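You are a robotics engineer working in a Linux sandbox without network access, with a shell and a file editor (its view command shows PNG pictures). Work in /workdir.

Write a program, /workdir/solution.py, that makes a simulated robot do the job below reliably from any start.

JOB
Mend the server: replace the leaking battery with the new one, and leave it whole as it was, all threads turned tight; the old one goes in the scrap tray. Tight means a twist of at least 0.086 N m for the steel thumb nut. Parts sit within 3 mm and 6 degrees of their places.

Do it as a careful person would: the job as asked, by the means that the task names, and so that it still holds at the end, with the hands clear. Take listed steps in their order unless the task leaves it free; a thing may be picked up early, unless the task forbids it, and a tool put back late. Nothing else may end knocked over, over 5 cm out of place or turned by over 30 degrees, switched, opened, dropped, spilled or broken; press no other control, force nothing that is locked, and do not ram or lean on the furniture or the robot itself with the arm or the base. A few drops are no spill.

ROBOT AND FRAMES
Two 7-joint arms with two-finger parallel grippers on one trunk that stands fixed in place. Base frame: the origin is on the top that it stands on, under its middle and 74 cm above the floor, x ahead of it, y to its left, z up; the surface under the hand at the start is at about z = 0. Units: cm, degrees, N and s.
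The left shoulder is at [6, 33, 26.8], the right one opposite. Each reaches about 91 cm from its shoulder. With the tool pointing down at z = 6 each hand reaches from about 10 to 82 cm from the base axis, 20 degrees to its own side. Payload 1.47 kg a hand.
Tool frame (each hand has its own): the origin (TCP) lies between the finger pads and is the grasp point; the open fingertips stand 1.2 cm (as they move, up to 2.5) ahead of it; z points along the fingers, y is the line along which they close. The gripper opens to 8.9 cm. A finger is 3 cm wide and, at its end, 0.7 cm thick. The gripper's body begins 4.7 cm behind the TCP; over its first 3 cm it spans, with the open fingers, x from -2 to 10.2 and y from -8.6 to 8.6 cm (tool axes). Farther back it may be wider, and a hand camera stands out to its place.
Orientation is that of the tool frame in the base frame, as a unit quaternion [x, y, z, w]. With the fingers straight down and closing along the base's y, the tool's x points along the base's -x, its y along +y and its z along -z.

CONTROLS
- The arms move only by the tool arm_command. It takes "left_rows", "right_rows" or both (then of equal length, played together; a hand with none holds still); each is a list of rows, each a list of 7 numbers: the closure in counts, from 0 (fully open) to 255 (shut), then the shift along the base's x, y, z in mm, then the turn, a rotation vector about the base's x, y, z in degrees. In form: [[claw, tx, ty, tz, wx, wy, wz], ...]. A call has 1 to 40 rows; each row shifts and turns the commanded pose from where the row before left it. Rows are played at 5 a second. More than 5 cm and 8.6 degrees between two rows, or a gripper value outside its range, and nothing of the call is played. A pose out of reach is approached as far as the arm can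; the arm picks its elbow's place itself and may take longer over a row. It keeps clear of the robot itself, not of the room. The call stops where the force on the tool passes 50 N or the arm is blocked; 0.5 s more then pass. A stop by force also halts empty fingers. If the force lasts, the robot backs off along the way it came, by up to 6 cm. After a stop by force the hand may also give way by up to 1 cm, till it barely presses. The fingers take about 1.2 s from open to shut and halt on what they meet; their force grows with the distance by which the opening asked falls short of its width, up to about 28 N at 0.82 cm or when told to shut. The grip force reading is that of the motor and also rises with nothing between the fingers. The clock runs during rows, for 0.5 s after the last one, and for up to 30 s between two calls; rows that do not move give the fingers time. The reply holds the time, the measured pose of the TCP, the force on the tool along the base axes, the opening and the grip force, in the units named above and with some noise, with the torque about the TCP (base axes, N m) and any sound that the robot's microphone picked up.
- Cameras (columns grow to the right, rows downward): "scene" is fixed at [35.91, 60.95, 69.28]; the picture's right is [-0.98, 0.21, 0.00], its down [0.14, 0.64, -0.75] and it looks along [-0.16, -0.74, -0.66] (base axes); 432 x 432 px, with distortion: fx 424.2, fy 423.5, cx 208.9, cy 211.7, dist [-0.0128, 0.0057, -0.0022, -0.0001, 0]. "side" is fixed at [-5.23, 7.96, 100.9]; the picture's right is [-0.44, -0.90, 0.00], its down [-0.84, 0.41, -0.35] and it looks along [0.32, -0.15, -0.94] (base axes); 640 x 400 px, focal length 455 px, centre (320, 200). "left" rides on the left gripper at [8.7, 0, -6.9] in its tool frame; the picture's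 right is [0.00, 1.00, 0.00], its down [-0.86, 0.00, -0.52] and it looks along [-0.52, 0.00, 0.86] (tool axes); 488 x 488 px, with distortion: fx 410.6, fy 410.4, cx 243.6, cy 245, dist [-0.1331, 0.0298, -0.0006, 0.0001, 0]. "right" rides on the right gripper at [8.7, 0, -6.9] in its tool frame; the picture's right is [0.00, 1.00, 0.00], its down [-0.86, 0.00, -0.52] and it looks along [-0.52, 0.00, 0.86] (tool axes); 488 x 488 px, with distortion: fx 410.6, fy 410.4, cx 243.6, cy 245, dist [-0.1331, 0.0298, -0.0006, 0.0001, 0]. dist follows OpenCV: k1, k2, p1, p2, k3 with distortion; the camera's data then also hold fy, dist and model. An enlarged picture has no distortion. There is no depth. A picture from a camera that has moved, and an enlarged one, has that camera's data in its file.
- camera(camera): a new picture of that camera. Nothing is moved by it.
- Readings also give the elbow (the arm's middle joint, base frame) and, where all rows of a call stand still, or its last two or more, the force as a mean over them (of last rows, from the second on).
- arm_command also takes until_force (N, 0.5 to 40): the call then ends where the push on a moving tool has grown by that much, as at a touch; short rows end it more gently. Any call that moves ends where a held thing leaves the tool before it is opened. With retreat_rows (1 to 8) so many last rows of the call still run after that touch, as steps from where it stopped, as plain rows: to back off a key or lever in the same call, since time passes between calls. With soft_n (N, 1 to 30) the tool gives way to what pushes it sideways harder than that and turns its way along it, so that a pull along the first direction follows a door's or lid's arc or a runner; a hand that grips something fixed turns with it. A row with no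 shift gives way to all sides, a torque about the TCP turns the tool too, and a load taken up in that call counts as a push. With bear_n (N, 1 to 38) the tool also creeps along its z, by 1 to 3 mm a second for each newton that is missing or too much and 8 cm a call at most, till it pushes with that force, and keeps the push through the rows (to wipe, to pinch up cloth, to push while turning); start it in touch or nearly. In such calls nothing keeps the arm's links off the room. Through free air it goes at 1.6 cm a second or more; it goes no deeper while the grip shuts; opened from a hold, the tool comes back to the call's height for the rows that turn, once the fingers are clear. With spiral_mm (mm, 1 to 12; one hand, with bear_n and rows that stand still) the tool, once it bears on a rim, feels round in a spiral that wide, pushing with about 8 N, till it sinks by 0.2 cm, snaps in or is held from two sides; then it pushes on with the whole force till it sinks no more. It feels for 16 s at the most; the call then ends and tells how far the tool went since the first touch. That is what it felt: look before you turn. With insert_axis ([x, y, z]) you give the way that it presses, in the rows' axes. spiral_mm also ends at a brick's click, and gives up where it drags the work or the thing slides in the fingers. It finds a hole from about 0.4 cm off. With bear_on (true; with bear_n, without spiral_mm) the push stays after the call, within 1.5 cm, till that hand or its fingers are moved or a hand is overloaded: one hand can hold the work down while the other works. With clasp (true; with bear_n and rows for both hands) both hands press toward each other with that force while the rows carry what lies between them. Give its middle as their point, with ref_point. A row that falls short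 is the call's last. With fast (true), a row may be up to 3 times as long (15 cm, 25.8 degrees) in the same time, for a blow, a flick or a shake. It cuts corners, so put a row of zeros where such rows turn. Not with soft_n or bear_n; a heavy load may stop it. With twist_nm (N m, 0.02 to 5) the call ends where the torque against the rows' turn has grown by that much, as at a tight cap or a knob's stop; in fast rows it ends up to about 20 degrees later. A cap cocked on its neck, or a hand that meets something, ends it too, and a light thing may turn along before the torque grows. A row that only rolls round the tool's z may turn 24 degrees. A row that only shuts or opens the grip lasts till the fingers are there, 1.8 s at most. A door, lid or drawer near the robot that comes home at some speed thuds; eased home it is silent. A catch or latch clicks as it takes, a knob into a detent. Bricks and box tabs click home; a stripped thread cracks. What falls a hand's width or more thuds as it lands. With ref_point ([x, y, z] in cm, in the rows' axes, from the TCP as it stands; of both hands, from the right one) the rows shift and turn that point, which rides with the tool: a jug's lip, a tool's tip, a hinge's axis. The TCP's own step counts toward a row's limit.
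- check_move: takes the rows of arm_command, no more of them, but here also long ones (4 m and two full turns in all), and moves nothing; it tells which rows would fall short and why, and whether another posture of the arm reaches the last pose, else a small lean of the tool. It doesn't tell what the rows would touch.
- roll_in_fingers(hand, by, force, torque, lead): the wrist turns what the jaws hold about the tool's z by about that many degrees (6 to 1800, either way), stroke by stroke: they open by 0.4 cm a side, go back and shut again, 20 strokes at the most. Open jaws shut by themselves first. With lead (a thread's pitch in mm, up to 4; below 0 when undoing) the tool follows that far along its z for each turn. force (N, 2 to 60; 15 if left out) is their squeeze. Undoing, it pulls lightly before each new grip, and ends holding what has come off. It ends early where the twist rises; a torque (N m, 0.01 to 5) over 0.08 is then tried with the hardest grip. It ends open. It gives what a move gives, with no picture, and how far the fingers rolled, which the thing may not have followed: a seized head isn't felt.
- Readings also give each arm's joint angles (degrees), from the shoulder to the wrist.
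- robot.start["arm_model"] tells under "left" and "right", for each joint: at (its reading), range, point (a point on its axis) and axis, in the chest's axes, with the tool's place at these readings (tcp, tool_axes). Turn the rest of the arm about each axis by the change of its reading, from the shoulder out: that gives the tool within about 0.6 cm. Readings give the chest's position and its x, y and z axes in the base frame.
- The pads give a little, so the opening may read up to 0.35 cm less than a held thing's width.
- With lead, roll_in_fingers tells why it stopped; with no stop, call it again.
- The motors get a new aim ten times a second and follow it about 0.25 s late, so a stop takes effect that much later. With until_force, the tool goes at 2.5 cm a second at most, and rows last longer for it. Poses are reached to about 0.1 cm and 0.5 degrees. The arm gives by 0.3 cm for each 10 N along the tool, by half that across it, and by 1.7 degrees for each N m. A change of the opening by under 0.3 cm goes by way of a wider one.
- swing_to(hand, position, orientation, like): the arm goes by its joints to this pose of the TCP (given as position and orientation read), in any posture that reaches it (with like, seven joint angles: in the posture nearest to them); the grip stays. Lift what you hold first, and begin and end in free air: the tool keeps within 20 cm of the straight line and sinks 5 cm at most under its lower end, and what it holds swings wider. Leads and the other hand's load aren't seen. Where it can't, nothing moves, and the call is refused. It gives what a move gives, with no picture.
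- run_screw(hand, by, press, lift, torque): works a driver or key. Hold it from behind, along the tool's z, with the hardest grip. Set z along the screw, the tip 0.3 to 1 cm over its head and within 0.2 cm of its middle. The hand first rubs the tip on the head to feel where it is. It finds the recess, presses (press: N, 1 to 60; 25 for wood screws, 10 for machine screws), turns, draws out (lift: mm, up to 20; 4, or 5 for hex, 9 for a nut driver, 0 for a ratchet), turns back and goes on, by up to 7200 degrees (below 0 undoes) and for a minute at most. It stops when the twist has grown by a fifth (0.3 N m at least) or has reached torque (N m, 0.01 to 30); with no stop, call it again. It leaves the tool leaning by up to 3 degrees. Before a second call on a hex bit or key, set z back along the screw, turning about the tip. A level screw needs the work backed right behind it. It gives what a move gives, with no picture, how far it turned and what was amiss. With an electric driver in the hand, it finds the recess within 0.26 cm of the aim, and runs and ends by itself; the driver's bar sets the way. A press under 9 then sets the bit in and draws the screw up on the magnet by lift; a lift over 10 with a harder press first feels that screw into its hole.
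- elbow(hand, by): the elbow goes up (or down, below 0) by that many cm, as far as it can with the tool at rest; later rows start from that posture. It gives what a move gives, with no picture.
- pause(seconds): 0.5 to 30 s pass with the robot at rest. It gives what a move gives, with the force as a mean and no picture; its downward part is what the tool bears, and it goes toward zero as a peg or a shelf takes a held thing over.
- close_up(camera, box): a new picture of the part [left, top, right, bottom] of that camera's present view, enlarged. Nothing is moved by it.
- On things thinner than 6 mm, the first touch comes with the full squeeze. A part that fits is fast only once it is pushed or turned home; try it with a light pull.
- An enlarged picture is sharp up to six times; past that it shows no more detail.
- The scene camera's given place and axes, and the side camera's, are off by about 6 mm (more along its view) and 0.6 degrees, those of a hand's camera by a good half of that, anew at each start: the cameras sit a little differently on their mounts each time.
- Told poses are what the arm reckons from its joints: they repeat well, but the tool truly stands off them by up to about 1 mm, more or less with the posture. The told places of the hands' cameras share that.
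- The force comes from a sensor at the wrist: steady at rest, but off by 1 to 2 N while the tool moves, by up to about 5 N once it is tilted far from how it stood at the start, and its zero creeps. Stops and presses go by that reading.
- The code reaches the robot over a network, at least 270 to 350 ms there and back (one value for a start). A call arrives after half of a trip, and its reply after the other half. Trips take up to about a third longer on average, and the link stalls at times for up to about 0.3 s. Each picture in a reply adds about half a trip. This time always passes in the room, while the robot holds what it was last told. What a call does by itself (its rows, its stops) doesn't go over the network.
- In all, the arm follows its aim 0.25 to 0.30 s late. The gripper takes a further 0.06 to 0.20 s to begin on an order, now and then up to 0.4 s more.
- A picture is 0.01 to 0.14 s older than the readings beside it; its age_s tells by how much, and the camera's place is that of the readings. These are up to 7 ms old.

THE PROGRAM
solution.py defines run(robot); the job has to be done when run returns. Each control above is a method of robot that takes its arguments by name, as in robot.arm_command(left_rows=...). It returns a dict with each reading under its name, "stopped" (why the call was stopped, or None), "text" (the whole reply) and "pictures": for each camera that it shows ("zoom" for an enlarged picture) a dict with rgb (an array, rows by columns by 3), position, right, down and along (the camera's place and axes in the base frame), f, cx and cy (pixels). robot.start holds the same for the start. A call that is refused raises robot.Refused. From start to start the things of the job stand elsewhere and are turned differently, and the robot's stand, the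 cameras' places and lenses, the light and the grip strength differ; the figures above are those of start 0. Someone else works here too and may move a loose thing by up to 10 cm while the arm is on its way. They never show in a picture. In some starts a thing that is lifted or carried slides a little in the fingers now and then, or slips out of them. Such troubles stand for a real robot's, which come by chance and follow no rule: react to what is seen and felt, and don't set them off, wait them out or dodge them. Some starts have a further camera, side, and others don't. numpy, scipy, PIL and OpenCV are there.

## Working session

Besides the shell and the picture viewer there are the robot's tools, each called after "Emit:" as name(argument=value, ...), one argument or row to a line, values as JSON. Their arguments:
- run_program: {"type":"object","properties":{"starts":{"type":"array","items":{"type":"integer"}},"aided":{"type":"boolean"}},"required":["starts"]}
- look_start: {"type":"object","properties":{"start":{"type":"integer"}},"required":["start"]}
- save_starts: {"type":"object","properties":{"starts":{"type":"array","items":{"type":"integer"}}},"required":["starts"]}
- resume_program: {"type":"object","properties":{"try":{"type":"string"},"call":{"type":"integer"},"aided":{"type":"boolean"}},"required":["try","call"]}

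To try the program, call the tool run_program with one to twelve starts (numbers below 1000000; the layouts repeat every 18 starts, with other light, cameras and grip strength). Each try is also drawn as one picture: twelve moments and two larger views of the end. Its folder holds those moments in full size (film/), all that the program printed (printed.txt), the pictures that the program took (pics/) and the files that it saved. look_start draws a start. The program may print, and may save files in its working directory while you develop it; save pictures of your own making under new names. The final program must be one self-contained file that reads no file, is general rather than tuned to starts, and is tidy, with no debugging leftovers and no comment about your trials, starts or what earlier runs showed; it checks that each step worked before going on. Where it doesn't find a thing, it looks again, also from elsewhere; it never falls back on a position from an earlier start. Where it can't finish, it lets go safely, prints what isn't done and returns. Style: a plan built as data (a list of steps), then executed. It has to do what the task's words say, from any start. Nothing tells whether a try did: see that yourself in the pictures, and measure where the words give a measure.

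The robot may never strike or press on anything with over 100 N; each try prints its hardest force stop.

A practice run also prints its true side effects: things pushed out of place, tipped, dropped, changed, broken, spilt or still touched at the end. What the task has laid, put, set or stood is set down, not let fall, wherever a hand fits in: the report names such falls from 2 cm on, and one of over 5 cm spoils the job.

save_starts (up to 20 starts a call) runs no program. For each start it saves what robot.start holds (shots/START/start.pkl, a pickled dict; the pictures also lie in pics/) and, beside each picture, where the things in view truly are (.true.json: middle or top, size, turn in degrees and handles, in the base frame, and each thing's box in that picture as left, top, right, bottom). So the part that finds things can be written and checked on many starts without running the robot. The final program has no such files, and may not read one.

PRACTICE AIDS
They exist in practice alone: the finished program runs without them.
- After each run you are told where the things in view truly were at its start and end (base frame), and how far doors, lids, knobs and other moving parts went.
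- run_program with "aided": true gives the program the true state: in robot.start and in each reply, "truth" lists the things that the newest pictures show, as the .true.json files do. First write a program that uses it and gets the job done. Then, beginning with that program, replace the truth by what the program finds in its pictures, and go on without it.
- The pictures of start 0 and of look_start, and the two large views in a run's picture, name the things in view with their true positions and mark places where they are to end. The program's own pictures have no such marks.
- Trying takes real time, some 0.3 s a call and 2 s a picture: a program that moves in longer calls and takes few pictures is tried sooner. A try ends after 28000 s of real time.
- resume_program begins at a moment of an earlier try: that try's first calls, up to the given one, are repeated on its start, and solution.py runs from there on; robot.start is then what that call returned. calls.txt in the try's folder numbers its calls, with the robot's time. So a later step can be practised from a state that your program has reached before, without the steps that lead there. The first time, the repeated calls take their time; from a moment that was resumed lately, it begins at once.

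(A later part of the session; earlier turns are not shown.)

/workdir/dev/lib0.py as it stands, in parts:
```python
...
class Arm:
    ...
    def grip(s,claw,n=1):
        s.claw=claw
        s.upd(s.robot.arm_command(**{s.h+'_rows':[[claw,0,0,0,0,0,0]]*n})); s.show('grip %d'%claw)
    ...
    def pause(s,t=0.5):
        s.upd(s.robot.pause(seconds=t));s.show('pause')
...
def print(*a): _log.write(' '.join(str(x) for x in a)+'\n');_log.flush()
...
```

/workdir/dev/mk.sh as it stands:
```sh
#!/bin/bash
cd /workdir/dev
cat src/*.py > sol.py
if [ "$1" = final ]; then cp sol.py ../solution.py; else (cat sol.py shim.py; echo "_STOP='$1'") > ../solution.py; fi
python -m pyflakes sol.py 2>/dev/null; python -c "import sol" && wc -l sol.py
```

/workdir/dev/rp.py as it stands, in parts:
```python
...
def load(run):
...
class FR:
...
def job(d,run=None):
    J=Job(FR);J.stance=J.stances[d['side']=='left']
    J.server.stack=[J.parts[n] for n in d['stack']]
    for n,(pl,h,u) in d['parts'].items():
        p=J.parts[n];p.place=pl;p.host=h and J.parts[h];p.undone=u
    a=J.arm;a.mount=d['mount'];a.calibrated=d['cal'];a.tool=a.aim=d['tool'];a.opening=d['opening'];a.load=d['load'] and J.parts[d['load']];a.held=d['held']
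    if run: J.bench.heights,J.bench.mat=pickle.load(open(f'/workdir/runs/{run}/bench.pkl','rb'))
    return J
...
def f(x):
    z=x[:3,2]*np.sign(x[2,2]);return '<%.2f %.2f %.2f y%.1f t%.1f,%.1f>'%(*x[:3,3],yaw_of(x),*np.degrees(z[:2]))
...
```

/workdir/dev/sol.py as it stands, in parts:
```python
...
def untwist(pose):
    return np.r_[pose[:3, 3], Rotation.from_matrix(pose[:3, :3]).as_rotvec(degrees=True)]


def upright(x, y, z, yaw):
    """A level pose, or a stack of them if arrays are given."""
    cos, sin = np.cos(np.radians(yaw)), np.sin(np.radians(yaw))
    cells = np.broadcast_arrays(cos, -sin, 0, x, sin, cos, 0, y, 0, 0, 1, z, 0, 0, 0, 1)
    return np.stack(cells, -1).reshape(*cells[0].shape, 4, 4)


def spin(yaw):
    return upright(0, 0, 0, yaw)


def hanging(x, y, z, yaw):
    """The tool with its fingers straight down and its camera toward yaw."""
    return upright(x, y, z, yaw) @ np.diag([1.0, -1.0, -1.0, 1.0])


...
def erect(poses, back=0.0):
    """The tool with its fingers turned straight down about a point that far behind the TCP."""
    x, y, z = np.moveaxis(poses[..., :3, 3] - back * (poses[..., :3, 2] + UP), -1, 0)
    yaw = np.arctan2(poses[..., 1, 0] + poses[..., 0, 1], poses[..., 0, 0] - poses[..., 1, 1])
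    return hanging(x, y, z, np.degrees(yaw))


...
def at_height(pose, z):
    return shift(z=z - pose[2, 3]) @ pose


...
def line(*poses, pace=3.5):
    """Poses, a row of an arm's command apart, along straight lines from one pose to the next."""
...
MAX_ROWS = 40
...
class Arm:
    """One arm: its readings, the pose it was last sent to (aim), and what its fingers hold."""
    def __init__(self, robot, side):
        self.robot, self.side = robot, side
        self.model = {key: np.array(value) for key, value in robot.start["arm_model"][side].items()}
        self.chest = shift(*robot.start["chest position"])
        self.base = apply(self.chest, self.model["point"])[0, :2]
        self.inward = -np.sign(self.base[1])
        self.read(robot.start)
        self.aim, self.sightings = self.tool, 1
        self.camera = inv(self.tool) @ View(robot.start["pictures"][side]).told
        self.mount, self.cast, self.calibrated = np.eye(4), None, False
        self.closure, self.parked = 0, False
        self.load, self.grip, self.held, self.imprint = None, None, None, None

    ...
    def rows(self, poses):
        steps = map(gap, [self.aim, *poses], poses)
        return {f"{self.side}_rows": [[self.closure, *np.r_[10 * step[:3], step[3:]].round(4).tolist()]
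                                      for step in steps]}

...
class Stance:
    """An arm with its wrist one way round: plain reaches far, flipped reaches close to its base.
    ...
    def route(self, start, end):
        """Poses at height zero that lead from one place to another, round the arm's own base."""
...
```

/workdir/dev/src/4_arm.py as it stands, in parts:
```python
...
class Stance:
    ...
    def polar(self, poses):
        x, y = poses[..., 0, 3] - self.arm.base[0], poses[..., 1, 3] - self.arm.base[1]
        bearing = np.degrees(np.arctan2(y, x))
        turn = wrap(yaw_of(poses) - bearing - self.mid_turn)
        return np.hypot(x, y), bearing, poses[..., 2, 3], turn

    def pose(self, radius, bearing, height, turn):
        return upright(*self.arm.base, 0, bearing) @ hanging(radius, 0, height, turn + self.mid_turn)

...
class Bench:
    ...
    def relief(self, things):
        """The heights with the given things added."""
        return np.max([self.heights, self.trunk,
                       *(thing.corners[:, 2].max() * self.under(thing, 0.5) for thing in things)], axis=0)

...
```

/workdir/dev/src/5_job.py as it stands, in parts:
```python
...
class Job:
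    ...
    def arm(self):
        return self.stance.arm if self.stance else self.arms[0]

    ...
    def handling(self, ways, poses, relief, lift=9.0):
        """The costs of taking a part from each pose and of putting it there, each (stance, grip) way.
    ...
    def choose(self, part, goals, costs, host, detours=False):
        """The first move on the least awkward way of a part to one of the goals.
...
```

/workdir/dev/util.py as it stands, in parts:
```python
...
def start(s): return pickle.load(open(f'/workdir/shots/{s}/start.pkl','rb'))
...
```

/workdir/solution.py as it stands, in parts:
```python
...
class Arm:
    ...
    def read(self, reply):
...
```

```bash
cd /workdir/dev; ./mk.sh final; awk 'length>115' ../solution.py | wc -l; awk 'length>120' ../solution.py; python - <<'E'
import re,ast
s=open('/workdir/solution.py').read();t=ast.parse(s)
names=set()
for n in ast.walk(t):
    if isinstance(n,(ast.FunctionDef,ast.ClassDef)): names.add(n.name)
    if isinstance(n,ast.Name) and isinstance(n.ctx,ast.Store) and n.id.isupper(): names.add(n.id)
    if isinstance(n,ast.Attribute) and isinstance(n.ctx,ast.Store): names.add(n.attr)
print([n for n in names if len(re.findall(r'\b'+n+r'\b',s))<2])
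E
cp -r src old/src_040
```

```text
2066 sol.py
3
[]
```

Emit:
run_program(
  starts=[200,201,202,203,204,205,206,207,208,209,210,211],
)

```text
start 200: the program ran to its end; ended at 1383 s after 693 calls; force stops 0; side effects: none; picture: runs/040_start200/film.png
truly, at the start (base frame, cm): server base middle [17.4, 11.0, 4.4], turned -142.0 degrees; new battery middle [30.2, 9.6, 1.0], turned -100.0 degrees; main board middle [17.4, 11.0, 4.9], turned -142.0 degrees; server cover middle [17.4, 11.0, 5.7], turned -142.0 degrees; steel thumb nut middle [21.8, 14.4, 8.5], turned -142.0 degrees; steel thumb nut middle [13.1, 7.6, 8.5], turned -142.0 degrees; scrap tray top [21.4, -26.1, 0.3], turned 31.0 degrees; server leaflet middle [56.4, -4.8, 13.3], turned -83.0 degrees; coffee mug middle [47.1, 47.0, 4.8], turned 168.0 degrees
truly, at the end (base frame, cm): server base middle [16.9, 11.3, 4.4], turned -135.0 degrees; new battery middle [16.8, 11.2, 2.0], turned -136.0 degrees; main board middle [16.8, 11.2, 4.9], turned -135.0 degrees; server cover middle [16.9, 11.2, 5.7], turned -135.0 degrees; steel thumb nut middle [20.8, 15.1, 8.5], turned -161.0 degrees; steel thumb nut middle [13.0, 7.4, 8.5], turned -136.0 degrees; leaking battery middle [22.3, -25.4, 1.4], turned -149.0 degrees; scrap tray top [21.4, -26.1, 0.3], turned 31.0 degrees; server leaflet middle [56.4, -4.8, 13.3], turned -83.0 degrees; scrap tray middle [21.4, -26.1, 1.5], turned 31.0 degrees
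The server is mended.

start 201: the program ran to its end; ended at 1627 s after 854 calls; force stops 0; side effects: none; picture: runs/040_start201/film.png
truly, at the start (base frame, cm): server base middle [31.1, 16.3, 4.4], turned -109.0 degrees; new battery middle [29.2, 1.0, 1.0], turned -53.0 degrees; main board middle [31.1, 16.3, 4.9], turned -109.0 degrees; server cover middle [31.1, 16.3, 5.7], turned -109.0 degrees; steel thumb nut middle [32.9, 21.5, 8.5], turned -109.0 degrees; steel thumb nut middle [29.3, 11.1, 8.5], turned -109.0 degrees; scrap tray top [24.9, -24.7, 0.3], turned 21.0 degrees; coffee mug middle [47.0, 47.0, 4.8], turned 168.0 degrees; server leaflet middle [62.5, -0.3, 13.3], turned -91.0 degrees; pen pot middle [71.5, 48.0, 4.9], turned -90.0 degrees
truly, at the end (base frame, cm): server base middle [30.8, 16.2, 4.4], turned -109.0 degrees; new battery middle [30.8, 16.3, 2.0], turned -109.0 degrees; main board middle [30.9, 16.2, 4.9], turned -109.0 degrees; drive board middle [30.8, 16.2, 6.8], turned -109.0 degrees; server cover middle [30.8, 16.1, 5.7], turned -109.0 degrees; steel thumb nut middle [32.6, 21.4, 8.5], turned 97.0 degrees; steel thumb nut middle [29.0, 11.0, 8.5], turned -113.0 degrees; leaking battery middle [24.9, -24.8, 1.4], turned 20.0 degrees; scrap tray top [24.9, -24.7, 0.3], turned 21.0 degrees; server leaflet middle [62.5, -0.3, 13.3], turned -91.0 degrees; scrap tray middle [24.9, -24.7, 1.5], turned 21.0 degrees
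The server is mended.

start 202: the program ran to its end; ended at 797 s after 402 calls; force stops 0; side effects: pc battery is still touched; picture: runs/040_start202/film.png
truly, at the start (base frame, cm): server base middle [26.2, -25.9, 4.4], turned -73.0 degrees; new battery middle [9.4, -18.7, 1.0], turned 9.0 degrees; server cover middle [26.2, -25.9, 5.7], turned -73.0 degrees; steel thumb nut middle [24.6, -20.6, 8.5], turned -73.0 degrees; steel thumb nut middle [27.8, -31.2, 8.5], turned -73.0 degrees; box file middle [59.5, -75.0, 18.0], turned -90.0 degrees; scrap tray middle [16.5, -48.8, 1.5], turned -6.0 degrees; server leaflet middle [52.1, -25.7, 13.3], turned -106.0 degrees
truly, at the end (base frame, cm): server base middle [26.2, -26.0, 4.4], turned -72.0 degrees; new battery middle [9.4, -18.7, 2.4], turned 8.0 degrees; battery clamp middle [49.9, 5.9, 1.4], turned -1.0 degrees; main board middle [34.0, -2.0, 1.1], turned -150.0 degrees; drive board middle [18.0, -8.0, 0.8], turned -120.0 degrees; server cover middle [24.0, 6.0, 4.7], turned 180.0 degrees; steel thumb nut middle [35.9, -13.9, 0.7], turned 147.0 degrees; steel thumb nut middle [25.9, -10.0, 0.7], turned 148.0 degrees; leaking battery middle [16.5, -48.6, 1.4], turned 174.0 degrees; scrap tray middle [16.5, -48.8, 1.5], turned -6.0 degrees; server leaflet middle [52.1, -25.7, 13.3], turned -106.0 degrees
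Could not clear up: the right arm cannot reach there.
Stopped: the right arm cannot reach there. Not done: put in the new battery; put back the battery clamp; put back the main board; put back the drive board; put back the cover; screw the left nut on tight; screw the right nut on tight; take the hands clear.

start 203: the program ran to its end; ended at 1518 s after 761 calls; force stops 0; side effects: none; picture: runs/040_start203/film.png
truly, at the start (base frame, cm): server base middle [11.3, 13.3, 4.4], turned -120.0 degrees; new battery middle [16.1, -8.8, 1.0], turned -55.0 degrees; server cover middle [11.3, 13.3, 5.7], turned -120.0 degrees; steel thumb nut middle [14.0, 18.0, 8.5], turned -120.0 degrees; steel thumb nut middle [8.5, 8.5, 8.5], turned -120.0 degrees; scrap tray top [29.5, 15.3, 0.3], turned 135.0 degrees; coffee mug middle [47.1, 52.0, 4.8], turned 168.0 degrees; scrap tray middle [29.5, 15.3, 1.5], turned 135.0 degrees; server leaflet middle [60.9, 3.2, 13.3], turned -89.0 degrees
truly, at the end (base frame, cm): server base middle [12.0, 13.6, 4.4], turned -120.0 degrees; new battery middle [12.1, 13.6, 2.0], turned -120.0 degrees; server cover middle [12.0, 13.7, 5.7], turned -120.0 degrees; steel thumb nut middle [14.7, 18.4, 8.5], turned 72.0 degrees; steel thumb nut middle [9.3, 8.8, 8.5], turned 21.0 degrees; leaking battery middle [29.6, 15.5, 1.4], turned -45.0 degrees; scrap tray top [29.5, 15.3, 0.3], turned 135.0 degrees; server leaflet middle [60.9, 3.2, 13.3], turned -89.0 degrees; scrap tray middle [29.5, 15.3, 1.5], turned 135.0 degrees
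The server is mended.

start 204: the program ran to its end; ended at 1529 s after 793 calls; force stops 0; side effects: none; picture: runs/040_start204/film.png
truly, at the start (base frame, cm): server base middle [31.3, 13.9, 4.4], turned -50.0 degrees; new battery middle [12.0, 6.1, 1.0], turned -144.0 degrees; main board middle [31.3, 13.9, 4.9], turned -50.0 degrees; server cover middle [31.3, 13.9, 5.7], turned -50.0 degrees; steel thumb nut middle [27.8, 18.1, 8.5], turned -50.0 degrees; steel thumb nut middle [34.9, 9.8, 8.5], turned -50.0 degrees; scrap tray top [22.0, -24.1, 0.3], turned -26.0 degrees; coffee mug middle [47.0, 47.0, 4.8], turned 168.0 degrees; server leaflet middle [52.5, 3.2, 13.3], turned -84.0 degrees; scrap tray middle [22.0, -24.1, 1.5], turned -26.0 degrees
truly, at the end (base frame, cm): server base middle [30.9, 14.2, 4.4], turned -50.0 degrees; new battery middle [30.9, 14.1, 2.0], turned -50.0 degrees; main board middle [30.9, 14.1, 4.9], turned -50.0 degrees; server cover middle [31.0, 14.2, 5.7], turned -50.0 degrees; steel thumb nut middle [27.4, 18.4, 8.5], turned 160.0 degrees; steel thumb nut middle [34.5, 10.0, 8.5], turned -66.0 degrees; leaking battery middle [22.0, -24.4, 1.4], turned -26.0 degrees; scrap tray top [22.0, -24.1, 0.3], turned -26.0 degrees; server leaflet middle [52.5, 3.2, 13.3], turned -84.0 degrees; scrap tray middle [22.0, -24.1, 1.5], turned -26.0 degrees
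The server is mended.

start 205: the program ran to its end; ended at 1415 s after 713 calls; force stops 0; side effects: none; picture: runs/040_start205/film.png
truly, at the start (base frame, cm): server base middle [27.2, 17.0, 4.4], turned -143.0 degrees; new battery middle [24.7, -2.7, 1.0], turned -42.0 degrees; server cover middle [27.2, 17.0, 5.7], turned -143.0 degrees; steel thumb nut middle [31.5, 20.4, 8.5], turned -143.0 degrees; steel thumb nut middle [22.8, 13.7, 8.5], turned -143.0 degrees; scrap tray top [16.6, -15.8, 0.3], turned 10.0 degrees; server leaflet middle [51.9, 13.0, 13.3], turned -76.0 degrees; coffee mug middle [47.0, 52.0, 4.8], turned 168.0 degrees; pen pot middle [71.5, 53.0, 4.9], turned -90.0 degrees
truly, at the end (base frame, cm): server base middle [26.7, 17.0, 4.4], turned -139.0 degrees; new battery middle [26.6, 17.0, 2.0], turned -140.0 degrees; server cover middle [26.7, 17.0, 5.7], turned -139.0 degrees; steel thumb nut middle [30.8, 20.5, 8.5], turned 72.0 degrees; steel thumb nut middle [22.5, 13.4, 8.5], turned 58.0 degrees; leaking battery middle [16.6, -15.9, 1.4], turned 10.0 degrees; scrap tray top [16.6, -15.8, 0.3], turned 10.0 degrees; server leaflet middle [51.9, 13.0, 13.3], turned -76.0 degrees; scrap tray middle [16.6, -15.8, 1.5], turned 10.0 degrees
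The server is mended.

start 206: the program ran to its end; ended at 1466 s after 801 calls; force stops 0; side effects: none; picture: runs/040_start206/film.png
truly, at the start (base frame, cm): server base middle [16.7, -7.3, 4.4], turned -168.0 degrees; new battery middle [31.2, -13.3, 1.0], turned 166.0 degrees; main board middle [16.7, -7.3, 4.9], turned -168.0 degrees; server cover middle [16.7, -7.3, 5.7], turned -168.0 degrees; steel thumb nut middle [22.1, -6.2, 8.5], turned -168.0 degrees; steel thumb nut middle [11.3, -8.4, 8.5], turned -168.0 degrees; leaking battery middle [16.7, -7.3, 2.0], turned -168.0 degrees; scrap tray top [28.8, -24.2, 0.3], turned -15.0 degrees; server leaflet middle [52.9, -15.5, 13.3], turned -76.0 degrees; scrap tray middle [28.8, -24.2, 1.5], turned -15.0 degrees; box file middle [64.5, -70.0, 18.0], turned -90.0 degrees
truly, at the end (base frame, cm): server base middle [16.4, -7.5, 4.4], turned -170.0 degrees; new battery middle [16.3, -7.6, 2.0], turned -170.0 degrees; main board middle [16.4, -7.6, 4.9], turned -170.0 degrees; server cover middle [16.3, -7.6, 5.7], turned -170.0 degrees; steel thumb nut middle [21.8, -6.6, 8.5], turned 157.0 degrees; steel thumb nut middle [11.0, -8.5, 8.5], turned -152.0 degrees; leaking battery middle [30.1, -24.6, 1.4], turned 165.0 degrees; scrap tray top [28.8, -24.2, 0.3], turned -15.0 degrees; server leaflet middle [52.9, -15.5, 13.3], turned -76.0 degrees; scrap tray middle [28.8, -24.2, 1.5], turned -15.0 degrees; coffee mug middle [47.0, 27.0, 4.8], turned 168.0 degrees
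The server is mended.

start 207: the program ran to its end; ended at 1270 s after 651 calls; force stops 0; side effects: none; picture: runs/040_start207/film.png
truly, at the start (base frame, cm): server base middle [31.7, 22.6, 4.4], turned -78.0 degrees; new battery middle [21.7, 9.7, 1.0], turned 83.0 degrees; main board middle [31.7, 22.6, 4.9], turned -78.0 degrees; server cover middle [31.7, 22.6, 5.7], turned -78.0 degrees; steel thumb nut middle [30.6, 28.0, 8.5], turned -78.0 degrees; steel thumb nut middle [32.8, 17.2, 8.5], turned -78.0 degrees; scrap tray top [16.0, -15.5, 0.3], turned -37.0 degrees; coffee mug middle [47.1, 57.0, 4.8], turned 168.0 degrees; server leaflet middle [52.6, 15.7, 13.3], turned -96.0 degrees
truly, at the end (base frame, cm): server base middle [31.5, 23.0, 4.4], turned -79.0 degrees; new battery middle [31.6, 23.1, 2.0], turned -79.0 degrees; main board middle [31.6, 23.0, 4.9], turned -79.0 degrees; server cover middle [31.5, 23.1, 5.7], turned -79.0 degrees; steel thumb nut middle [30.4, 28.4, 8.5], turned 138.0 degrees; steel thumb nut middle [32.6, 17.6, 8.5], turned 135.0 degrees; leaking battery middle [16.1, -15.5, 1.4], turned -38.0 degrees; scrap tray top [16.0, -15.5, 0.3], turned -37.0 degrees; server leaflet middle [52.6, 15.7, 13.3], turned -96.0 degrees; scrap tray middle [16.0, -15.5, 1.5], turned -37.0 degrees
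The server is mended.

start 208: the program ran to its end; ended at 1449 s after 740 calls; force stops 0; side effects: none; picture: runs/040_start208/film.png
truly, at the start (base frame, cm): server base middle [34.4, -20.3, 4.4], turned -11.0 degrees; new battery middle [28.4, -9.9, 1.0], turned 117.0 degrees; server cover middle [34.4, -20.3, 5.7], turned -11.0 degrees; steel thumb nut middle [29.0, -19.3, 8.5], turned -11.0 degrees; steel thumb nut middle [39.8, -21.3, 8.5], turned -11.0 degrees; scrap tray top [24.8, -36.0, 0.3], turned -21.0 degrees; server leaflet middle [56.5, -16.8, 13.3], turned -94.0 degrees; box file middle [64.5, -70.0, 18.0], turned -90.0 degrees; scrap tray middle [24.8, -36.0, 1.5], turned -21.0 degrees; coffee mug middle [47.0, 27.0, 4.8], turned 168.0 degrees
truly, at the end (base frame, cm): server base middle [34.1, -20.4, 4.4], turned -11.0 degrees; new battery middle [34.0, -20.5, 2.0], turned -11.0 degrees; main board middle [34.1, -20.5, 4.9], turned -11.0 degrees; server cover middle [34.2, -20.4, 5.7], turned -11.0 degrees; steel thumb nut middle [28.7, -19.4, 8.5], turned -152.0 degrees; steel thumb nut middle [39.5, -21.5, 8.5], turned -168.0 degrees; leaking battery middle [25.0, -36.1, 1.4], turned 131.0 degrees; scrap tray top [24.8, -36.0, 0.3], turned -21.0 degrees; server leaflet middle [56.5, -16.8, 13.3], turned -94.0 degrees; coffee mug middle [47.0, 27.0, 4.8], turned 168.0 degrees
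The server is mended.

start 209: the program ran to its end; ended at 1855 s after 911 calls; force stops 0; side effects: none; picture: runs/040_start209/film.png
truly, at the start (base frame, cm): server base middle [21.5, -36.3, 4.4], turned -95.0 degrees; new battery middle [9.9, -50.8, 1.0], turned 177.0 degrees; main board middle [21.5, -36.3, 4.9], turned -95.0 degrees; server cover middle [21.5, -36.3, 5.7], turned -95.0 degrees; steel thumb nut middle [22.0, -30.9, 8.5], turned -95.0 degrees; steel thumb nut middle [21.0, -41.8, 8.5], turned -95.0 degrees; leaking battery middle [21.5, -36.3, 2.0], turned -95.0 degrees; scrap tray top [28.7, -56.6, 0.3], turned 9.0 degrees; coffee mug middle [47.1, 7.0, 4.8], turned 168.0 degrees; scrap tray middle [28.7, -56.6, 1.5], turned 9.0 degrees
truly, at the end (base frame, cm): server base middle [21.4, -35.4, 4.4], turned -96.0 degrees; new battery middle [21.5, -35.4, 2.0], turned -96.0 degrees; main board middle [21.4, -35.4, 4.9], turned -96.0 degrees; server cover middle [21.5, -35.4, 5.7], turned -96.0 degrees; steel thumb nut middle [22.0, -30.0, 8.5], turned 9.0 degrees; steel thumb nut middle [20.8, -40.9, 8.5], turned 172.0 degrees; leaking battery middle [28.4, -56.8, 1.4], turned -170.0 degrees; scrap tray top [28.7, -56.6, 0.3], turned 9.0 degrees; coffee mug middle [47.1, 7.0, 4.8], turned 168.0 degrees
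The server is mended.

start 210: the program ran to its end; ended at 1677 s after 862 calls; force stops 0; side effects: none; picture: runs/040_start210/film.png
truly, at the start (base frame, cm): server base middle [12.4, -12.7, 4.4], turned -58.0 degrees; new battery middle [30.4, -22.6, 1.0], turned 76.0 degrees; server cover middle [12.4, -12.7, 5.7], turned -58.0 degrees; steel thumb nut middle [9.5, -8.0, 8.5], turned -58.0 degrees; steel thumb nut middle [15.2, -17.4, 8.5], turned -58.0 degrees; scrap tray top [23.3, -38.4, 0.3], turned -14.0 degrees; server leaflet middle [52.7, -17.1, 13.3], turned -107.0 degrees; scrap tray middle [23.3, -38.4, 1.5], turned -14.0 degrees; box file middle [64.5, -70.0, 18.0], turned -90.0 degrees; coffee mug middle [47.0, 27.0, 4.8], turned 168.0 degrees
truly, at the end (base frame, cm): server base middle [12.3, -12.9, 4.4], turned -59.0 degrees; new battery middle [12.3, -13.0, 2.0], turned -59.0 degrees; server cover middle [12.3, -12.9, 5.7], turned -59.0 degrees; steel thumb nut middle [9.5, -8.2, 8.5], turned 129.0 degrees; steel thumb nut middle [15.1, -17.6, 8.5], turned 133.0 degrees; leaking battery middle [23.4, -38.5, 1.4], turned -135.0 degrees; scrap tray top [23.3, -38.4, 0.3], turned -14.0 degrees; server leaflet middle [52.7, -17.1, 13.3], turned -107.0 degrees; coffee mug middle [47.0, 27.0, 4.8], turned 168.0 degrees
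The server is mended.

start 211: the program ran to its end; ended at 1270 s after 647 calls; force stops 0; side effects: none; picture: runs/040_start211/film.png
truly, at the start (base frame, cm): server base middle [36.0, 13.0, 4.4], turned -145.0 degrees; new battery middle [27.2, 0.0, 1.0], turned 128.0 degrees; main board middle [36.0, 13.0, 4.9], turned -145.0 degrees; server cover middle [36.0, 13.0, 5.7], turned -145.0 degrees; steel thumb nut middle [40.5, 16.2, 8.5], turned -145.0 degrees; steel thumb nut middle [31.5, 9.9, 8.5], turned -145.0 degrees; scrap tray top [26.1, -23.1, 0.3], turned 11.0 degrees; server leaflet middle [57.4, -5.2, 13.3], turned -93.0 degrees; scrap tray middle [26.1, -23.1, 1.5], turned 11.0 degrees; coffee mug middle [47.1, 47.0, 4.8], turned 168.0 degrees
truly, at the end (base frame, cm): server base middle [35.8, 13.3, 4.4], turned -146.0 degrees; new battery middle [35.9, 13.3, 2.0], turned -147.0 degrees; main board middle [35.9, 13.3, 4.9], turned -146.0 degrees; server cover middle [35.8, 13.3, 5.7], turned -146.0 degrees; steel thumb nut middle [40.4, 16.4, 8.5], turned 72.0 degrees; steel thumb nut middle [31.3, 10.3, 8.5], turned 67.0 degrees; leaking battery middle [26.1, -22.9, 1.4], turned 11.0 degrees; scrap tray top [26.1, -23.1, 0.3], turned 11.0 degrees; server leaflet middle [57.4, -5.2, 13.3], turned -93.0 degrees; scrap tray middle [26.1, -23.1, 1.5], turned 11.0 degrees
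The server is mended.
```

```bash
cd /workdir; tail -60 runs/040_start202/calls.txt | cut -c1-220
```

```text
341 667.5 s arm_command
342 667.9 s check_move
343 670.4 s arm_command
344 670.7 s camera
345 680.0 s check_move
346 686.0 s arm_command
347 689.3 s swing_to
348 691.9 s swing_to
349 695.9 s swing_to
350 696.3 s check_move
351 700.1 s arm_command
352 700.5 s camera
353 708.3 s check_move
354 710.1 s arm_command
355 710.4 s camera
356 712.5 s arm_command
357 712.9 s check_move
358 716.2 s arm_command
359 720.4 s arm_command
360 720.7 s check_move
361 722.0 s arm_command
362 723.0 s arm_command
363 726.0 s arm_command
364 728.2 s arm_command
365 728.7 s camera
366 730.6 s arm_command
367 731.0 s check_move
368 731.4 s check_move
369 731.7 s check_move
370 733.0 s arm_command
371 740.0 s check_move
372 740.3 s check_move
373 740.6 s check_move
374 741.9 s arm_command
375 749.6 s check_move
376 750.0 s check_move
377 750.3 s check_move
378 751.6 s arm_command
379 758.5 s check_move
380 758.9 s check_move
381 759.2 s check_move
382 760.5 s arm_command
383 767.5 s check_move
384 767.9 s check_move
385 768.2 s check_move
386 769.5 s arm_command
387 776.7 s check_move
388 777.1 s check_move
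389 777.4 s check_move
390 778.6 s arm_command
391 785.6 s check_move
392 785.9 s check_move
393 786.3 s check_move
394 787.6 s arm_command
395 794.3 s check_move
396 794.7 s check_move
397 795.0 s check_move
398 795.7 s check_move
399 796.1 s check_move
400 796.5 s check_move
```

View /workdir/runs/040_start202/film.png

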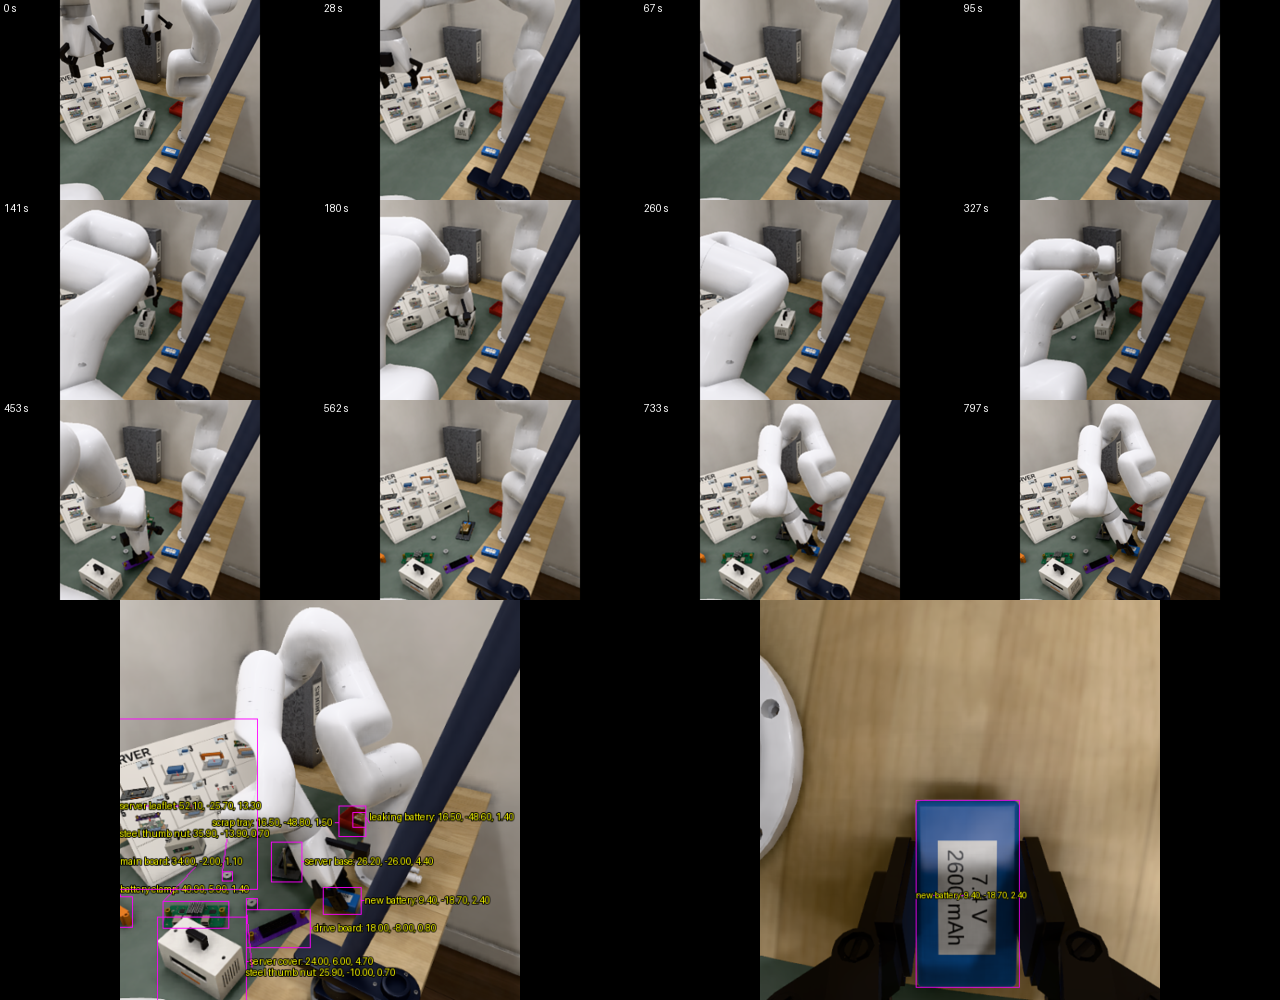

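```bash
cd /workdir/dev; cat rp.py; cat rs.py; cat t29.py | head -40; ls ../runs | grep -E "^03[2-7]" | tr '\n' ' '; ls ../runs/040_start202/pics | tail -5; cat $(ls ../runs/040_start202/pics/*.json | tail -1) | cut -c1-600
```

```text
import pickle,sys,time
from util import *
import sol
from sol import *
np.set_printoptions(precision=2,suppress=True,linewidth=200)
def load(run):
    out={}
    with open(f'/workdir/runs/{run}/views.pkl','rb') as f:
        while True:
            try: d=pickle.load(f)
            except Exception: break
            out[d['n']]=d
    casts={d['side']:d.get('cast') for d in out.values()}
    for d in out.values(): d['cast']=casts[d['side']]
    return out
class FR:
    start=start(0)
    class Refused(Exception): pass
def job(d,run=None):
    J=Job(FR);J.stance=J.stances[d['side']=='left']
    J.server.stack=[J.parts[n] for n in d['stack']]
    for n,(pl,h,u) in d['parts'].items():
        p=J.parts[n];p.place=pl;p.host=h and J.parts[h];p.undone=u
    a=J.arm;a.mount=d['mount'];a.calibrated=d['cal'];a.tool=a.aim=d['tool'];a.opening=d['opening'];a.load=d['load'] and J.parts[d['load']];a.held=d['held']
    if run: J.bench.heights,J.bench.mat=pickle.load(open(f'/workdir/runs/{run}/bench.pkl','rb'))
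    return J
KIND={n:k for n,k,s in PARTS}
def view(d,load=True):
    T=d['told']
    v=View(dict(rgb=cv2.imdecode(d['rgb'],1),right=T[:3,0],down=T[:3,1],along=T[:3,2],position=T[:3,3],f=d['focal'][0],fy=d['focal'][1],cx=d['centre'][0],cy=d['centre'][1],dist=d['lens']),d['mount'],(0,0) if d.get('cast') is None else d['cast'])
    for c in finger_corners(d['opening']): v.mask(apply(d['tool'],c),3 if d['cal'] else 20)
    if load and d['load']:
        for p in KIND[d['load']].prisms: v.mask(apply(d['tool']@d['held'],p.corners),6)
    v.n=d['n'];return v
def draw(v,items,k=1):
    o=cv2.resize(v.rgb.astype(np.uint8),None,fx=k,fy=k,interpolation=cv2.INTER_CUBIC)
    for (pose,prisms),col in zip(items,[(255,0,0),(0,255,255),(255,0,255),(255,255,0)]*5):
        for u in v.outline(pose,prisms)[2]: cv2.circle(o,tuple(int(a) for a in np.round(((u+.5)*k-.5)*16)),14,col,-1,cv2.LINE_AA,4)
    return o
def f(x):
    z=x[:3,2]*np.sign(x[2,2]);return '<%.2f %.2f %.2f y%.1f t%.1f,%.1f>'%(*x[:3,3],yaw_of(x),*np.degrees(z[:2]))
def chart(J):
    h=J.relief();o=cv2.applyColorMap((h*8).clip(0,255).astype(np.uint8),cv2.COLORMAP_JET)[...,::-1].copy();o[h==0]=(230,200,150);o[(h==0)&J.bench.mat]=(150,200,150)
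    return cv2.resize(o[::-1,::-1],None,fx=2,fy=2,interpolation=cv2.INTER_NEAREST)
import re,ast
SHORT={'server':'servbase','scrap tray':'scratray','new battery':'newbatt','leaking battery':'leakbatt','battery clamp':'battclam','main board':'mainboar','drive board':'drivboar','cover':'servcove','left nut':'thumnut','right nut':'thumnut'}
MID={'server':4.35,'scrap tray':1.5,'new battery':.96,'leaking battery':.98,'battery clamp':1.4,'main board':1.1,'drive board':.8,'cover':4.73,'left nut':.66,'right nut':.66}
def truths(run):
    out={}
    for l in open(f'/workdir/runs/{run}/log.txt'):
        m=re.match(r'  #(\d+) truth (.*)',l)
        if m: out[int(m[1])]=ast.literal_eval(m[2])
    return out
def tr(T,name,pose):
    c=[t for t in T if t[0]==SHORT[name]]
    return min(c,key=lambda t:norm(t[1]-pose[:3,3])) if c else None
# python rs.py RUN:n:step words[:flip] ...  -> appends a resume shim; the state is picked by the clock
from rp import *
import base64,zlib
ST={}
for a in sys.argv[1:]:
    r,n,words=a.split(':')[:3];n=int(n);D=load(r)
    later=[k for k in D if k>n];d=dict(D[min(later) if later else max(D)]);d['rgb']=None
    last=D[max(k for k in D if k<=n)]
    arms={e['side']:(e['mount'],e['cast'],e['cal'],inv(e['tool'])@e['told']) for k,e in D.items() if k<=n}
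    t=[int(m[2]) for l in open(f'../runs/{r}/log.txt') for m in [re.match(r'  #(\d+) t(\d+)',l)] if m and int(m[1])<=n][-1]
    ST[t]=dict(d=d,side=last['side'],arms=arms,bench=pickle.load(open(f'../runs/{r}/bench.pkl','rb')),words=words)
s=dict(FR.start);s['pictures']={k:dict(v,rgb=np.zeros((488,488,3),np.uint8)) for k,v in s['pictures'].items() if k in('left','right')};s.pop('truth',None)
blob=base64.b64encode(zlib.compress(pickle.dumps((ST,s))))
open('../solution.py','a').write('''
import base64,zlib
_ST,_S0=_pk.loads(zlib.decompress(base64.b64decode(%r)))
def _run(robot):
    real=robot.pause(seconds=0.5);S=_ST[min(_ST,key=lambda t:abs(t-real['time_s']))];robot.start=_S0;J=Job(robot);d=S['d']
    J.server.stack=[J.parts[n] for n in d['stack']]
    for n,(pl,h,u) in d['parts'].items():
        p=J.parts[n];p.place=pl;p.host=h and J.parts[h];p.undone=u;p.examined=True
    J.bench.heights,J.bench.mat=S['bench']
    for a in J.arms:
        a.read(real);a.aim=a.tool;a.mount,a.cast,a.calibrated,a.camera=S['arms'][a.side];a.set_fingers(a.opening);a.parked=a.side!=S['side']
        if not a.parked: J.stance=[s for s in J.stances if s.arm is a and s.flip==(0 if a.joints[5]>0 else np.sign(a.joints[4]))][0]
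    k=[i for i,s in enumerate(PLAN) if S['words'] in s.words][0]
    for step in PLAN[k:k+_MORE]:
        t=J.attempt(step);print(step.words,t)
        if t: break
_MORE=1
'''%blob)
from rp import *
import glob,multiprocessing as mp
def one(r):
    D=load(r);d=[d for d in D.values() if d['cal'] and all(d['parts'][n][0] is not None for n in('server','scrap tray','new battery'))][0]
    J=job(d,r);J.bench.heights,J.bench.mat=pickle.load(open(f'../runs/{r}/bench0.pkl','rb'));o=[]
    for n in NUTS+LAYERS:
        p=J.parts[n];c=J.choose(p,*J.spots(p),None)
        if not c.stance: o.append(n+' NONE');continue
        J.stance=c.stance;c.stance.arm.calibrated=True;p.leave();p.place=c.goal
        o.append('%s%d %.1f d%.0f'%(c.stance.arm.side[0],c.stance.flip,c.cost,norm(c.goal[:2,3]-J.server.pose[:2,3])))
    return '%2d '%(int(r.split('start')[1])%18)+' | '.join(o)
if __name__=='__main__':
    cv2.setNumThreads(0);seen={}
    for r in sorted(x for a in ('021','026','027','028','032') for x in glob.glob(f'../runs/{a}_*')):
        if 'unscrew' in open(r+'/log.txt').read(): seen[int(r.split('start')[-1])%18]=r.split('/')[-1]
    with mp.Pool(2) as p:
        for s in p.imap(one,[seen[k] for k in sorted(seen)]): print(s)
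032_start72 032_start73 032_start74 032_start75 032_start76 032_start77 032_start78 032_start81 032_start82 032_start84 032_start88 032_start89 033_start77 034_start89 035_start30 036_start47 037_start100 037_start101 037_start102 037_start104 037_start105 037_start106 037_start107 037_start110 037_start112 037_start113 037_start115 037_start116 402_right.png
405_right.json
405_right.png
415_right.json
415_right.png
{"position": [5.63, -19.21, 13.47], "right": [-0.1474, 0.989, 0.0007], "down": [0.9888, 0.1473, 0.0224], "along": [0.0221, 0.0039, -0.9998], "f": 410.6, "cx": 243.6, "cy": 245.0, "fy": 410.4, "dist": [-0.1331, 0.0298, -0.0006, 0.0001, 0], "model": "radial", "age_s": 0.12}
```

```bash
cd /workdir/dev; grep -h "found\|choose new" ../runs/037_start112/log.txt ../runs/032_start76/log.txt | cut -c1-150; cat > t32.py <<'E'
from rp import *
r='037_start112';D=load(r)
d=[d for d in D.values() if d['parts']['leaking battery'][1] is None and not d['load']][0]
J=job(d,r)
for n,(x,y,yaw) in {'server':(26.2,-26,-72),'new battery':(9.4,-18.7,9),'battery clamp':(49.9,5.9,0),'main board':(34,-2,-150),'drive board':(18,-8,-120),'cover':(24,6,180),'left nut':(35.9,-13.9,0),'right nut':(25.9,-10,0),'scrap tray':(16.5,-48.8,-6),'leaking battery':(16.5,-48.8,-6)}.items(): J.parts[n].place=upright(x,y,0,yaw)
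for a in J.arms:a.calibrated=True
p=J.spare
for fl in (0,180):
  p.place=p.place@spin(fl)
  g=(J.server.pose@p.seat)[None]
  for det in (False,True):
    c=J.choose(p,g,np.zeros(1),J.server,det);print(c.cost,c.stance and (c.stance.arm.side,c.stance.flip,f(p.pose@c.grip.pose),f(c.goal),f(c.goal@c.grip.pose),np.array(c.stance.polar(erect(p.pose@c.grip.pose))),np.array(c.stance.polar(erect(c.goal@c.grip.pose)))))
ways=list(itertools.product(J.stances,p.kind.holds))
print(J.handling(ways,p.pose[None],J.bench.relief([]))[0].T)
E
python t32.py
```

```text
 = found <25.97 -26.01 0.01 y106.3 t-0.0,-0.0> -> None 
 = found <16.61 -48.83 -0.00 y173.4 t-0.0,-0.0> -> None 
 = found <9.17 -19.26 -0.00 y10.2 t-0.0,0.0> -> None 
 = choose new battery -> 45.36 True rightF G3.7E <26.06 -25.60 0.97 y-72.4 t0.1,-0.0> True 
 = choose new battery -> 22.55 False rightF G3.7 <32.00 -53.60 0.00 y120.0 t0.0,0.0> False (8.1s)
  #344 swing_to REFUSED it found no way there; nothing moved {'hand': 'right', 'position': [32.162950903902235, -6.827049096097767, 32.99999999999999]
  #345 swing_to REFUSED it found no way there; nothing moved {'hand': 'right', 'position': [53.24443479032332, -0.3384992286108002, 66.18827003059981]
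 = choose new battery -> 19.76 False rightF G3.7E <26.06 -25.60 0.97 y-72.4 t0.1,-0.0> True 
 = choose new battery -> 16.64 False rightF G3.7 <32.00 -53.60 0.00 y120.0 t0.0,0.0> False (8.1s)
 = choose new battery -> 20.26 False rightF G3.7E <26.06 -25.60 0.97 y-72.4 t0.1,-0.0> True 
 = choose new battery -> 17.23 False rightF G3.7 <32.00 -53.60 0.00 y120.0 t0.0,0.0> False (7.9s)
 = found <31.89 -53.48 0.00 y-60.3 t0.0,0.0> -> None 
 = choose new battery -> 3.30 False rightF G3.7E <26.06 -25.60 0.97 y-72.4 t0.1,-0.0> True 
 = found <26.40 -26.41 0.02 y106.8 t-0.0,0.1> -> None 
 = found <16.61 -48.61 -0.00 y174.0 t-0.0,-0.0> -> None 
 = found <9.38 -19.54 -0.00 y12.4 t-0.0,-0.0> -> None 
 = found <19.31 -19.42 0.00 y25.2 t0.0,0.0> -> None 
 = found <16.02 -4.33 0.00 y90.0 t0.0,0.0> -> None 
 = choose new battery -> inf None None None False 
 = choose new battery -> 21.78 rightF G3.7 <12.00 -18.12 0.00 y30.0 t0.0,0.0> False (5.9s)
 = choose new battery -> inf None None None False 
 = choose new battery -> 21.60 rightF G3.7 <24.00 -2.12 0.00 y-90.0 t0.0,0.0> False (5.8s)
 = choose new battery -> inf None None None False 
 = choose new battery -> 23.10 rightF G3.7 <24.00 -2.12 0.00 y-90.0 t0.0,0.0> False (5.7s)
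 = choose new battery -> 28.28 rightF G3.7E <26.29 -26.12 0.96 y-73.7 t0.0,0.1> True 
 = choose new battery -> 22.68 rightF G3.7 <24.00 -2.12 0.00 y-90.0 t0.0,0.0> False (6.4s)
 = found <24.02 -2.09 0.00 y-89.8 t0.0,0.0> -> None 
 = choose new battery -> 0.83 leftN G3.7E <26.29 -26.12 0.96 y-73.7 t0.0,0.1> True 
26.68565559387207 ('right', 1, '<9.40 -18.70 3.37 y9.0 t-0.0,-0.0>', '<26.20 -26.00 1.00 y-72.0 t0.0,0.0>', '<26.20 -26.00 4.37 y-72.0 t-0.0,-0.0>', array([14.71, 76.6 ,  3.37, 77.4 ]), array([21.39, 19.13,  4.37, 53.87]))
20.174186359471392 ('right', 1, '<9.73 -18.65 3.03 y-171.0 t28.3,4.5>', '<36.00 -54.00 0.00 y150.0 t0.0,0.0>', '<35.71 -53.83 3.03 y-30.0 t-24.8,14.3>', array([  14.84,   75.4 ,    3.03, -101.4 ]), array([ 36.29, -35.02,   3.03, 150.02]))
26.68565559387207 ('right', 1, '<9.40 -18.70 3.37 y9.0 t-0.0,-0.0>', '<26.20 -26.00 1.00 y-72.0 t0.0,0.0>', '<26.20 -26.00 4.37 y108.0 t-0.0,-0.0>', array([14.71, 76.6 ,  3.37, 77.4 ]), array([  21.39,   19.13,    4.37, -126.13]))
20.174186359471392 ('right', 1, '<9.73 -18.65 3.03 y-171.0 t28.3,4.5>', '<36.00 -54.00 0.00 y-30.0 t0.0,0.0>', '<35.71 -53.83 3.03 y-30.0 t-24.8,14.3>', array([  14.84,   75.4 ,    3.03, -101.4 ]), array([ 36.29, -35.02,   3.03, 150.02]))
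[[  inf   inf   inf   inf 23.51 23.39   inf   inf   inf   inf   inf   inf]]
```

```bash
cd /workdir/dev; (cat sol.py; cat <<'E'

def run(robot):
    import json
    real=robot.pause(seconds=0.5)
    s=dict(real);s['arm_model']=MODEL;s['pictures']={'right':robot.camera(camera='right')['pictures']['right']};robot.start=s
    arm=Arm(robot,'right');arm.closure=255
    print(arm.joints,untwist(arm.tool).round(1))
    st=Stance(arm,int(np.sign(arm.joints[4])))
    def chk(name,path):
        path = path[:-1][::len(path) // MAX_ROWS + 1] + path[-1:]
        t=robot.check_move(**arm.rows(path))['text'];print(name,len(path),t[:330].replace('\n',' | '))
    a=arm.aim
    chk('erect',line(a,erect(a)))
    chk('up12',line(a,at_height(a,12)))
    chk('up12 erect',line(a,at_height(a,12),at_height(erect(a),12)))
    for b in (6,12,24.7): chk('erect back %s'%b,line(a,at_height(erect(a,b),a[2,3])))
    for g in (hanging(35.7,-53.8,6,-30),hanging(32,-53.6,6,120),hanging(26,-26,14,-72),st.gate):
        r=st.route(a,g);r[:,2,3]=12;chk('route',line(a,*r,g))
E
python - <<'E'
from rp import *
print('MODEL=',repr(FR.start['arm_model']))
E
) > ../solution.py; tail -c 300 ../solution.py
```

```text
513, 0.5919], [-0.65, 0.6097, 0.4536], [0.7493, 0.6137, 0.2489], [-0.6336, 0.7737, -0.0002], [0.0012, 0.0008, -1.0]], 'slides': [False, False, False, False, False, False, False], 'tcp': [33.69, -31.72, 11.33], 'tool_axes': [[-1.0, -0.0001, -0.0012], [-0.0001, 1.0, 0.0008], [0.0012, 0.0008, -1.0]]}}
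```

Emit:
resume_program(
  try="040_start202",
  call=366,
  aided=true,
)

```text
start 202: the program ran to its end; ended at 735 s after 12 calls; force stops 0; side effects: pc battery is still touched; picture: runs/041_start202/film.png
truly, at the start (base frame, cm): server base middle [26.2, -25.9, 4.4], turned -73.0 degrees; new battery middle [9.4, -18.7, 1.0], turned 9.0 degrees; server cover middle [26.2, -25.9, 5.7], turned -73.0 degrees; steel thumb nut middle [24.6, -20.6, 8.5], turned -73.0 degrees; steel thumb nut middle [27.8, -31.2, 8.5], turned -73.0 degrees; box file middle [59.5, -75.0, 18.0], turned -90.0 degrees; scrap tray middle [16.5, -48.8, 1.5], turned -6.0 degrees; server leaflet middle [52.1, -25.7, 13.3], turned -106.0 degrees
truly, at the end (base frame, cm): server base middle [26.2, -26.0, 4.4], turned -72.0 degrees; new battery middle [9.4, -18.7, 2.4], turned 8.0 degrees; battery clamp middle [49.9, 5.9, 1.4], turned -1.0 degrees; main board middle [34.0, -2.0, 1.1], turned -150.0 degrees; drive board middle [18.0, -8.0, 0.8], turned -120.0 degrees; server cover middle [24.0, 6.0, 4.7], turned 180.0 degrees; steel thumb nut middle [35.9, -13.9, 0.7], turned 147.0 degrees; steel thumb nut middle [25.9, -10.0, 0.7], turned 148.0 degrees; leaking battery middle [16.5, -48.6, 1.4], turned 174.0 degrees; scrap tray middle [16.5, -48.8, 1.5], turned -6.0 degrees; server leaflet middle [52.1, -25.7, 13.3], turned -106.0 degrees
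[-20.1  40.1  75.5 150.6 155.7 -42.2  71.8] [   9.6  -18.6    4.4   11.  -149.8    2.6]
erect 4 right hand would fall short: row 3, 4 (row 3: the arm would meet the robot's body; short by 0.0 cm and 7.0 degrees; another posture of the arm reaches the last pose)
up12 3 every row is in reach
up12 erect 7 right hand would fall short: row 4, 5, 6, 7 (row 4: the arm would meet the robot's body; short by 0.0 cm and 6.0 degrees; another posture of the arm reaches the last pose)
erect back 6 4 every row is in reach
erect back 12 4 every row is in reach
erect back 24.7 4 every row is in reach
route 35 right hand would fall short: row 4, 5, 6 (row 4: the arm would meet the robot's body; short by 0.0 cm and 6.0 degrees; another posture of the arm reaches the last pose)
route 30 right hand would fall short: row 4, 5, 6 (row 4: the arm would meet the robot's body; short by 0.0 cm and 6.0 degrees; another posture of the arm reaches the last pose)
route 24 right hand would fall short: row 4, 5, 6 (row 4: the arm would meet the robot's body; short by 0.0 cm and 6.0 degrees; another posture of the arm reaches the last pose)
route 26 right hand would fall short: row 4, 5, 6, 26 (row 4: the arm would meet the robot's body; short by 0.0 cm and 6.0 degrees; another posture of the arm reaches the last pose)
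```

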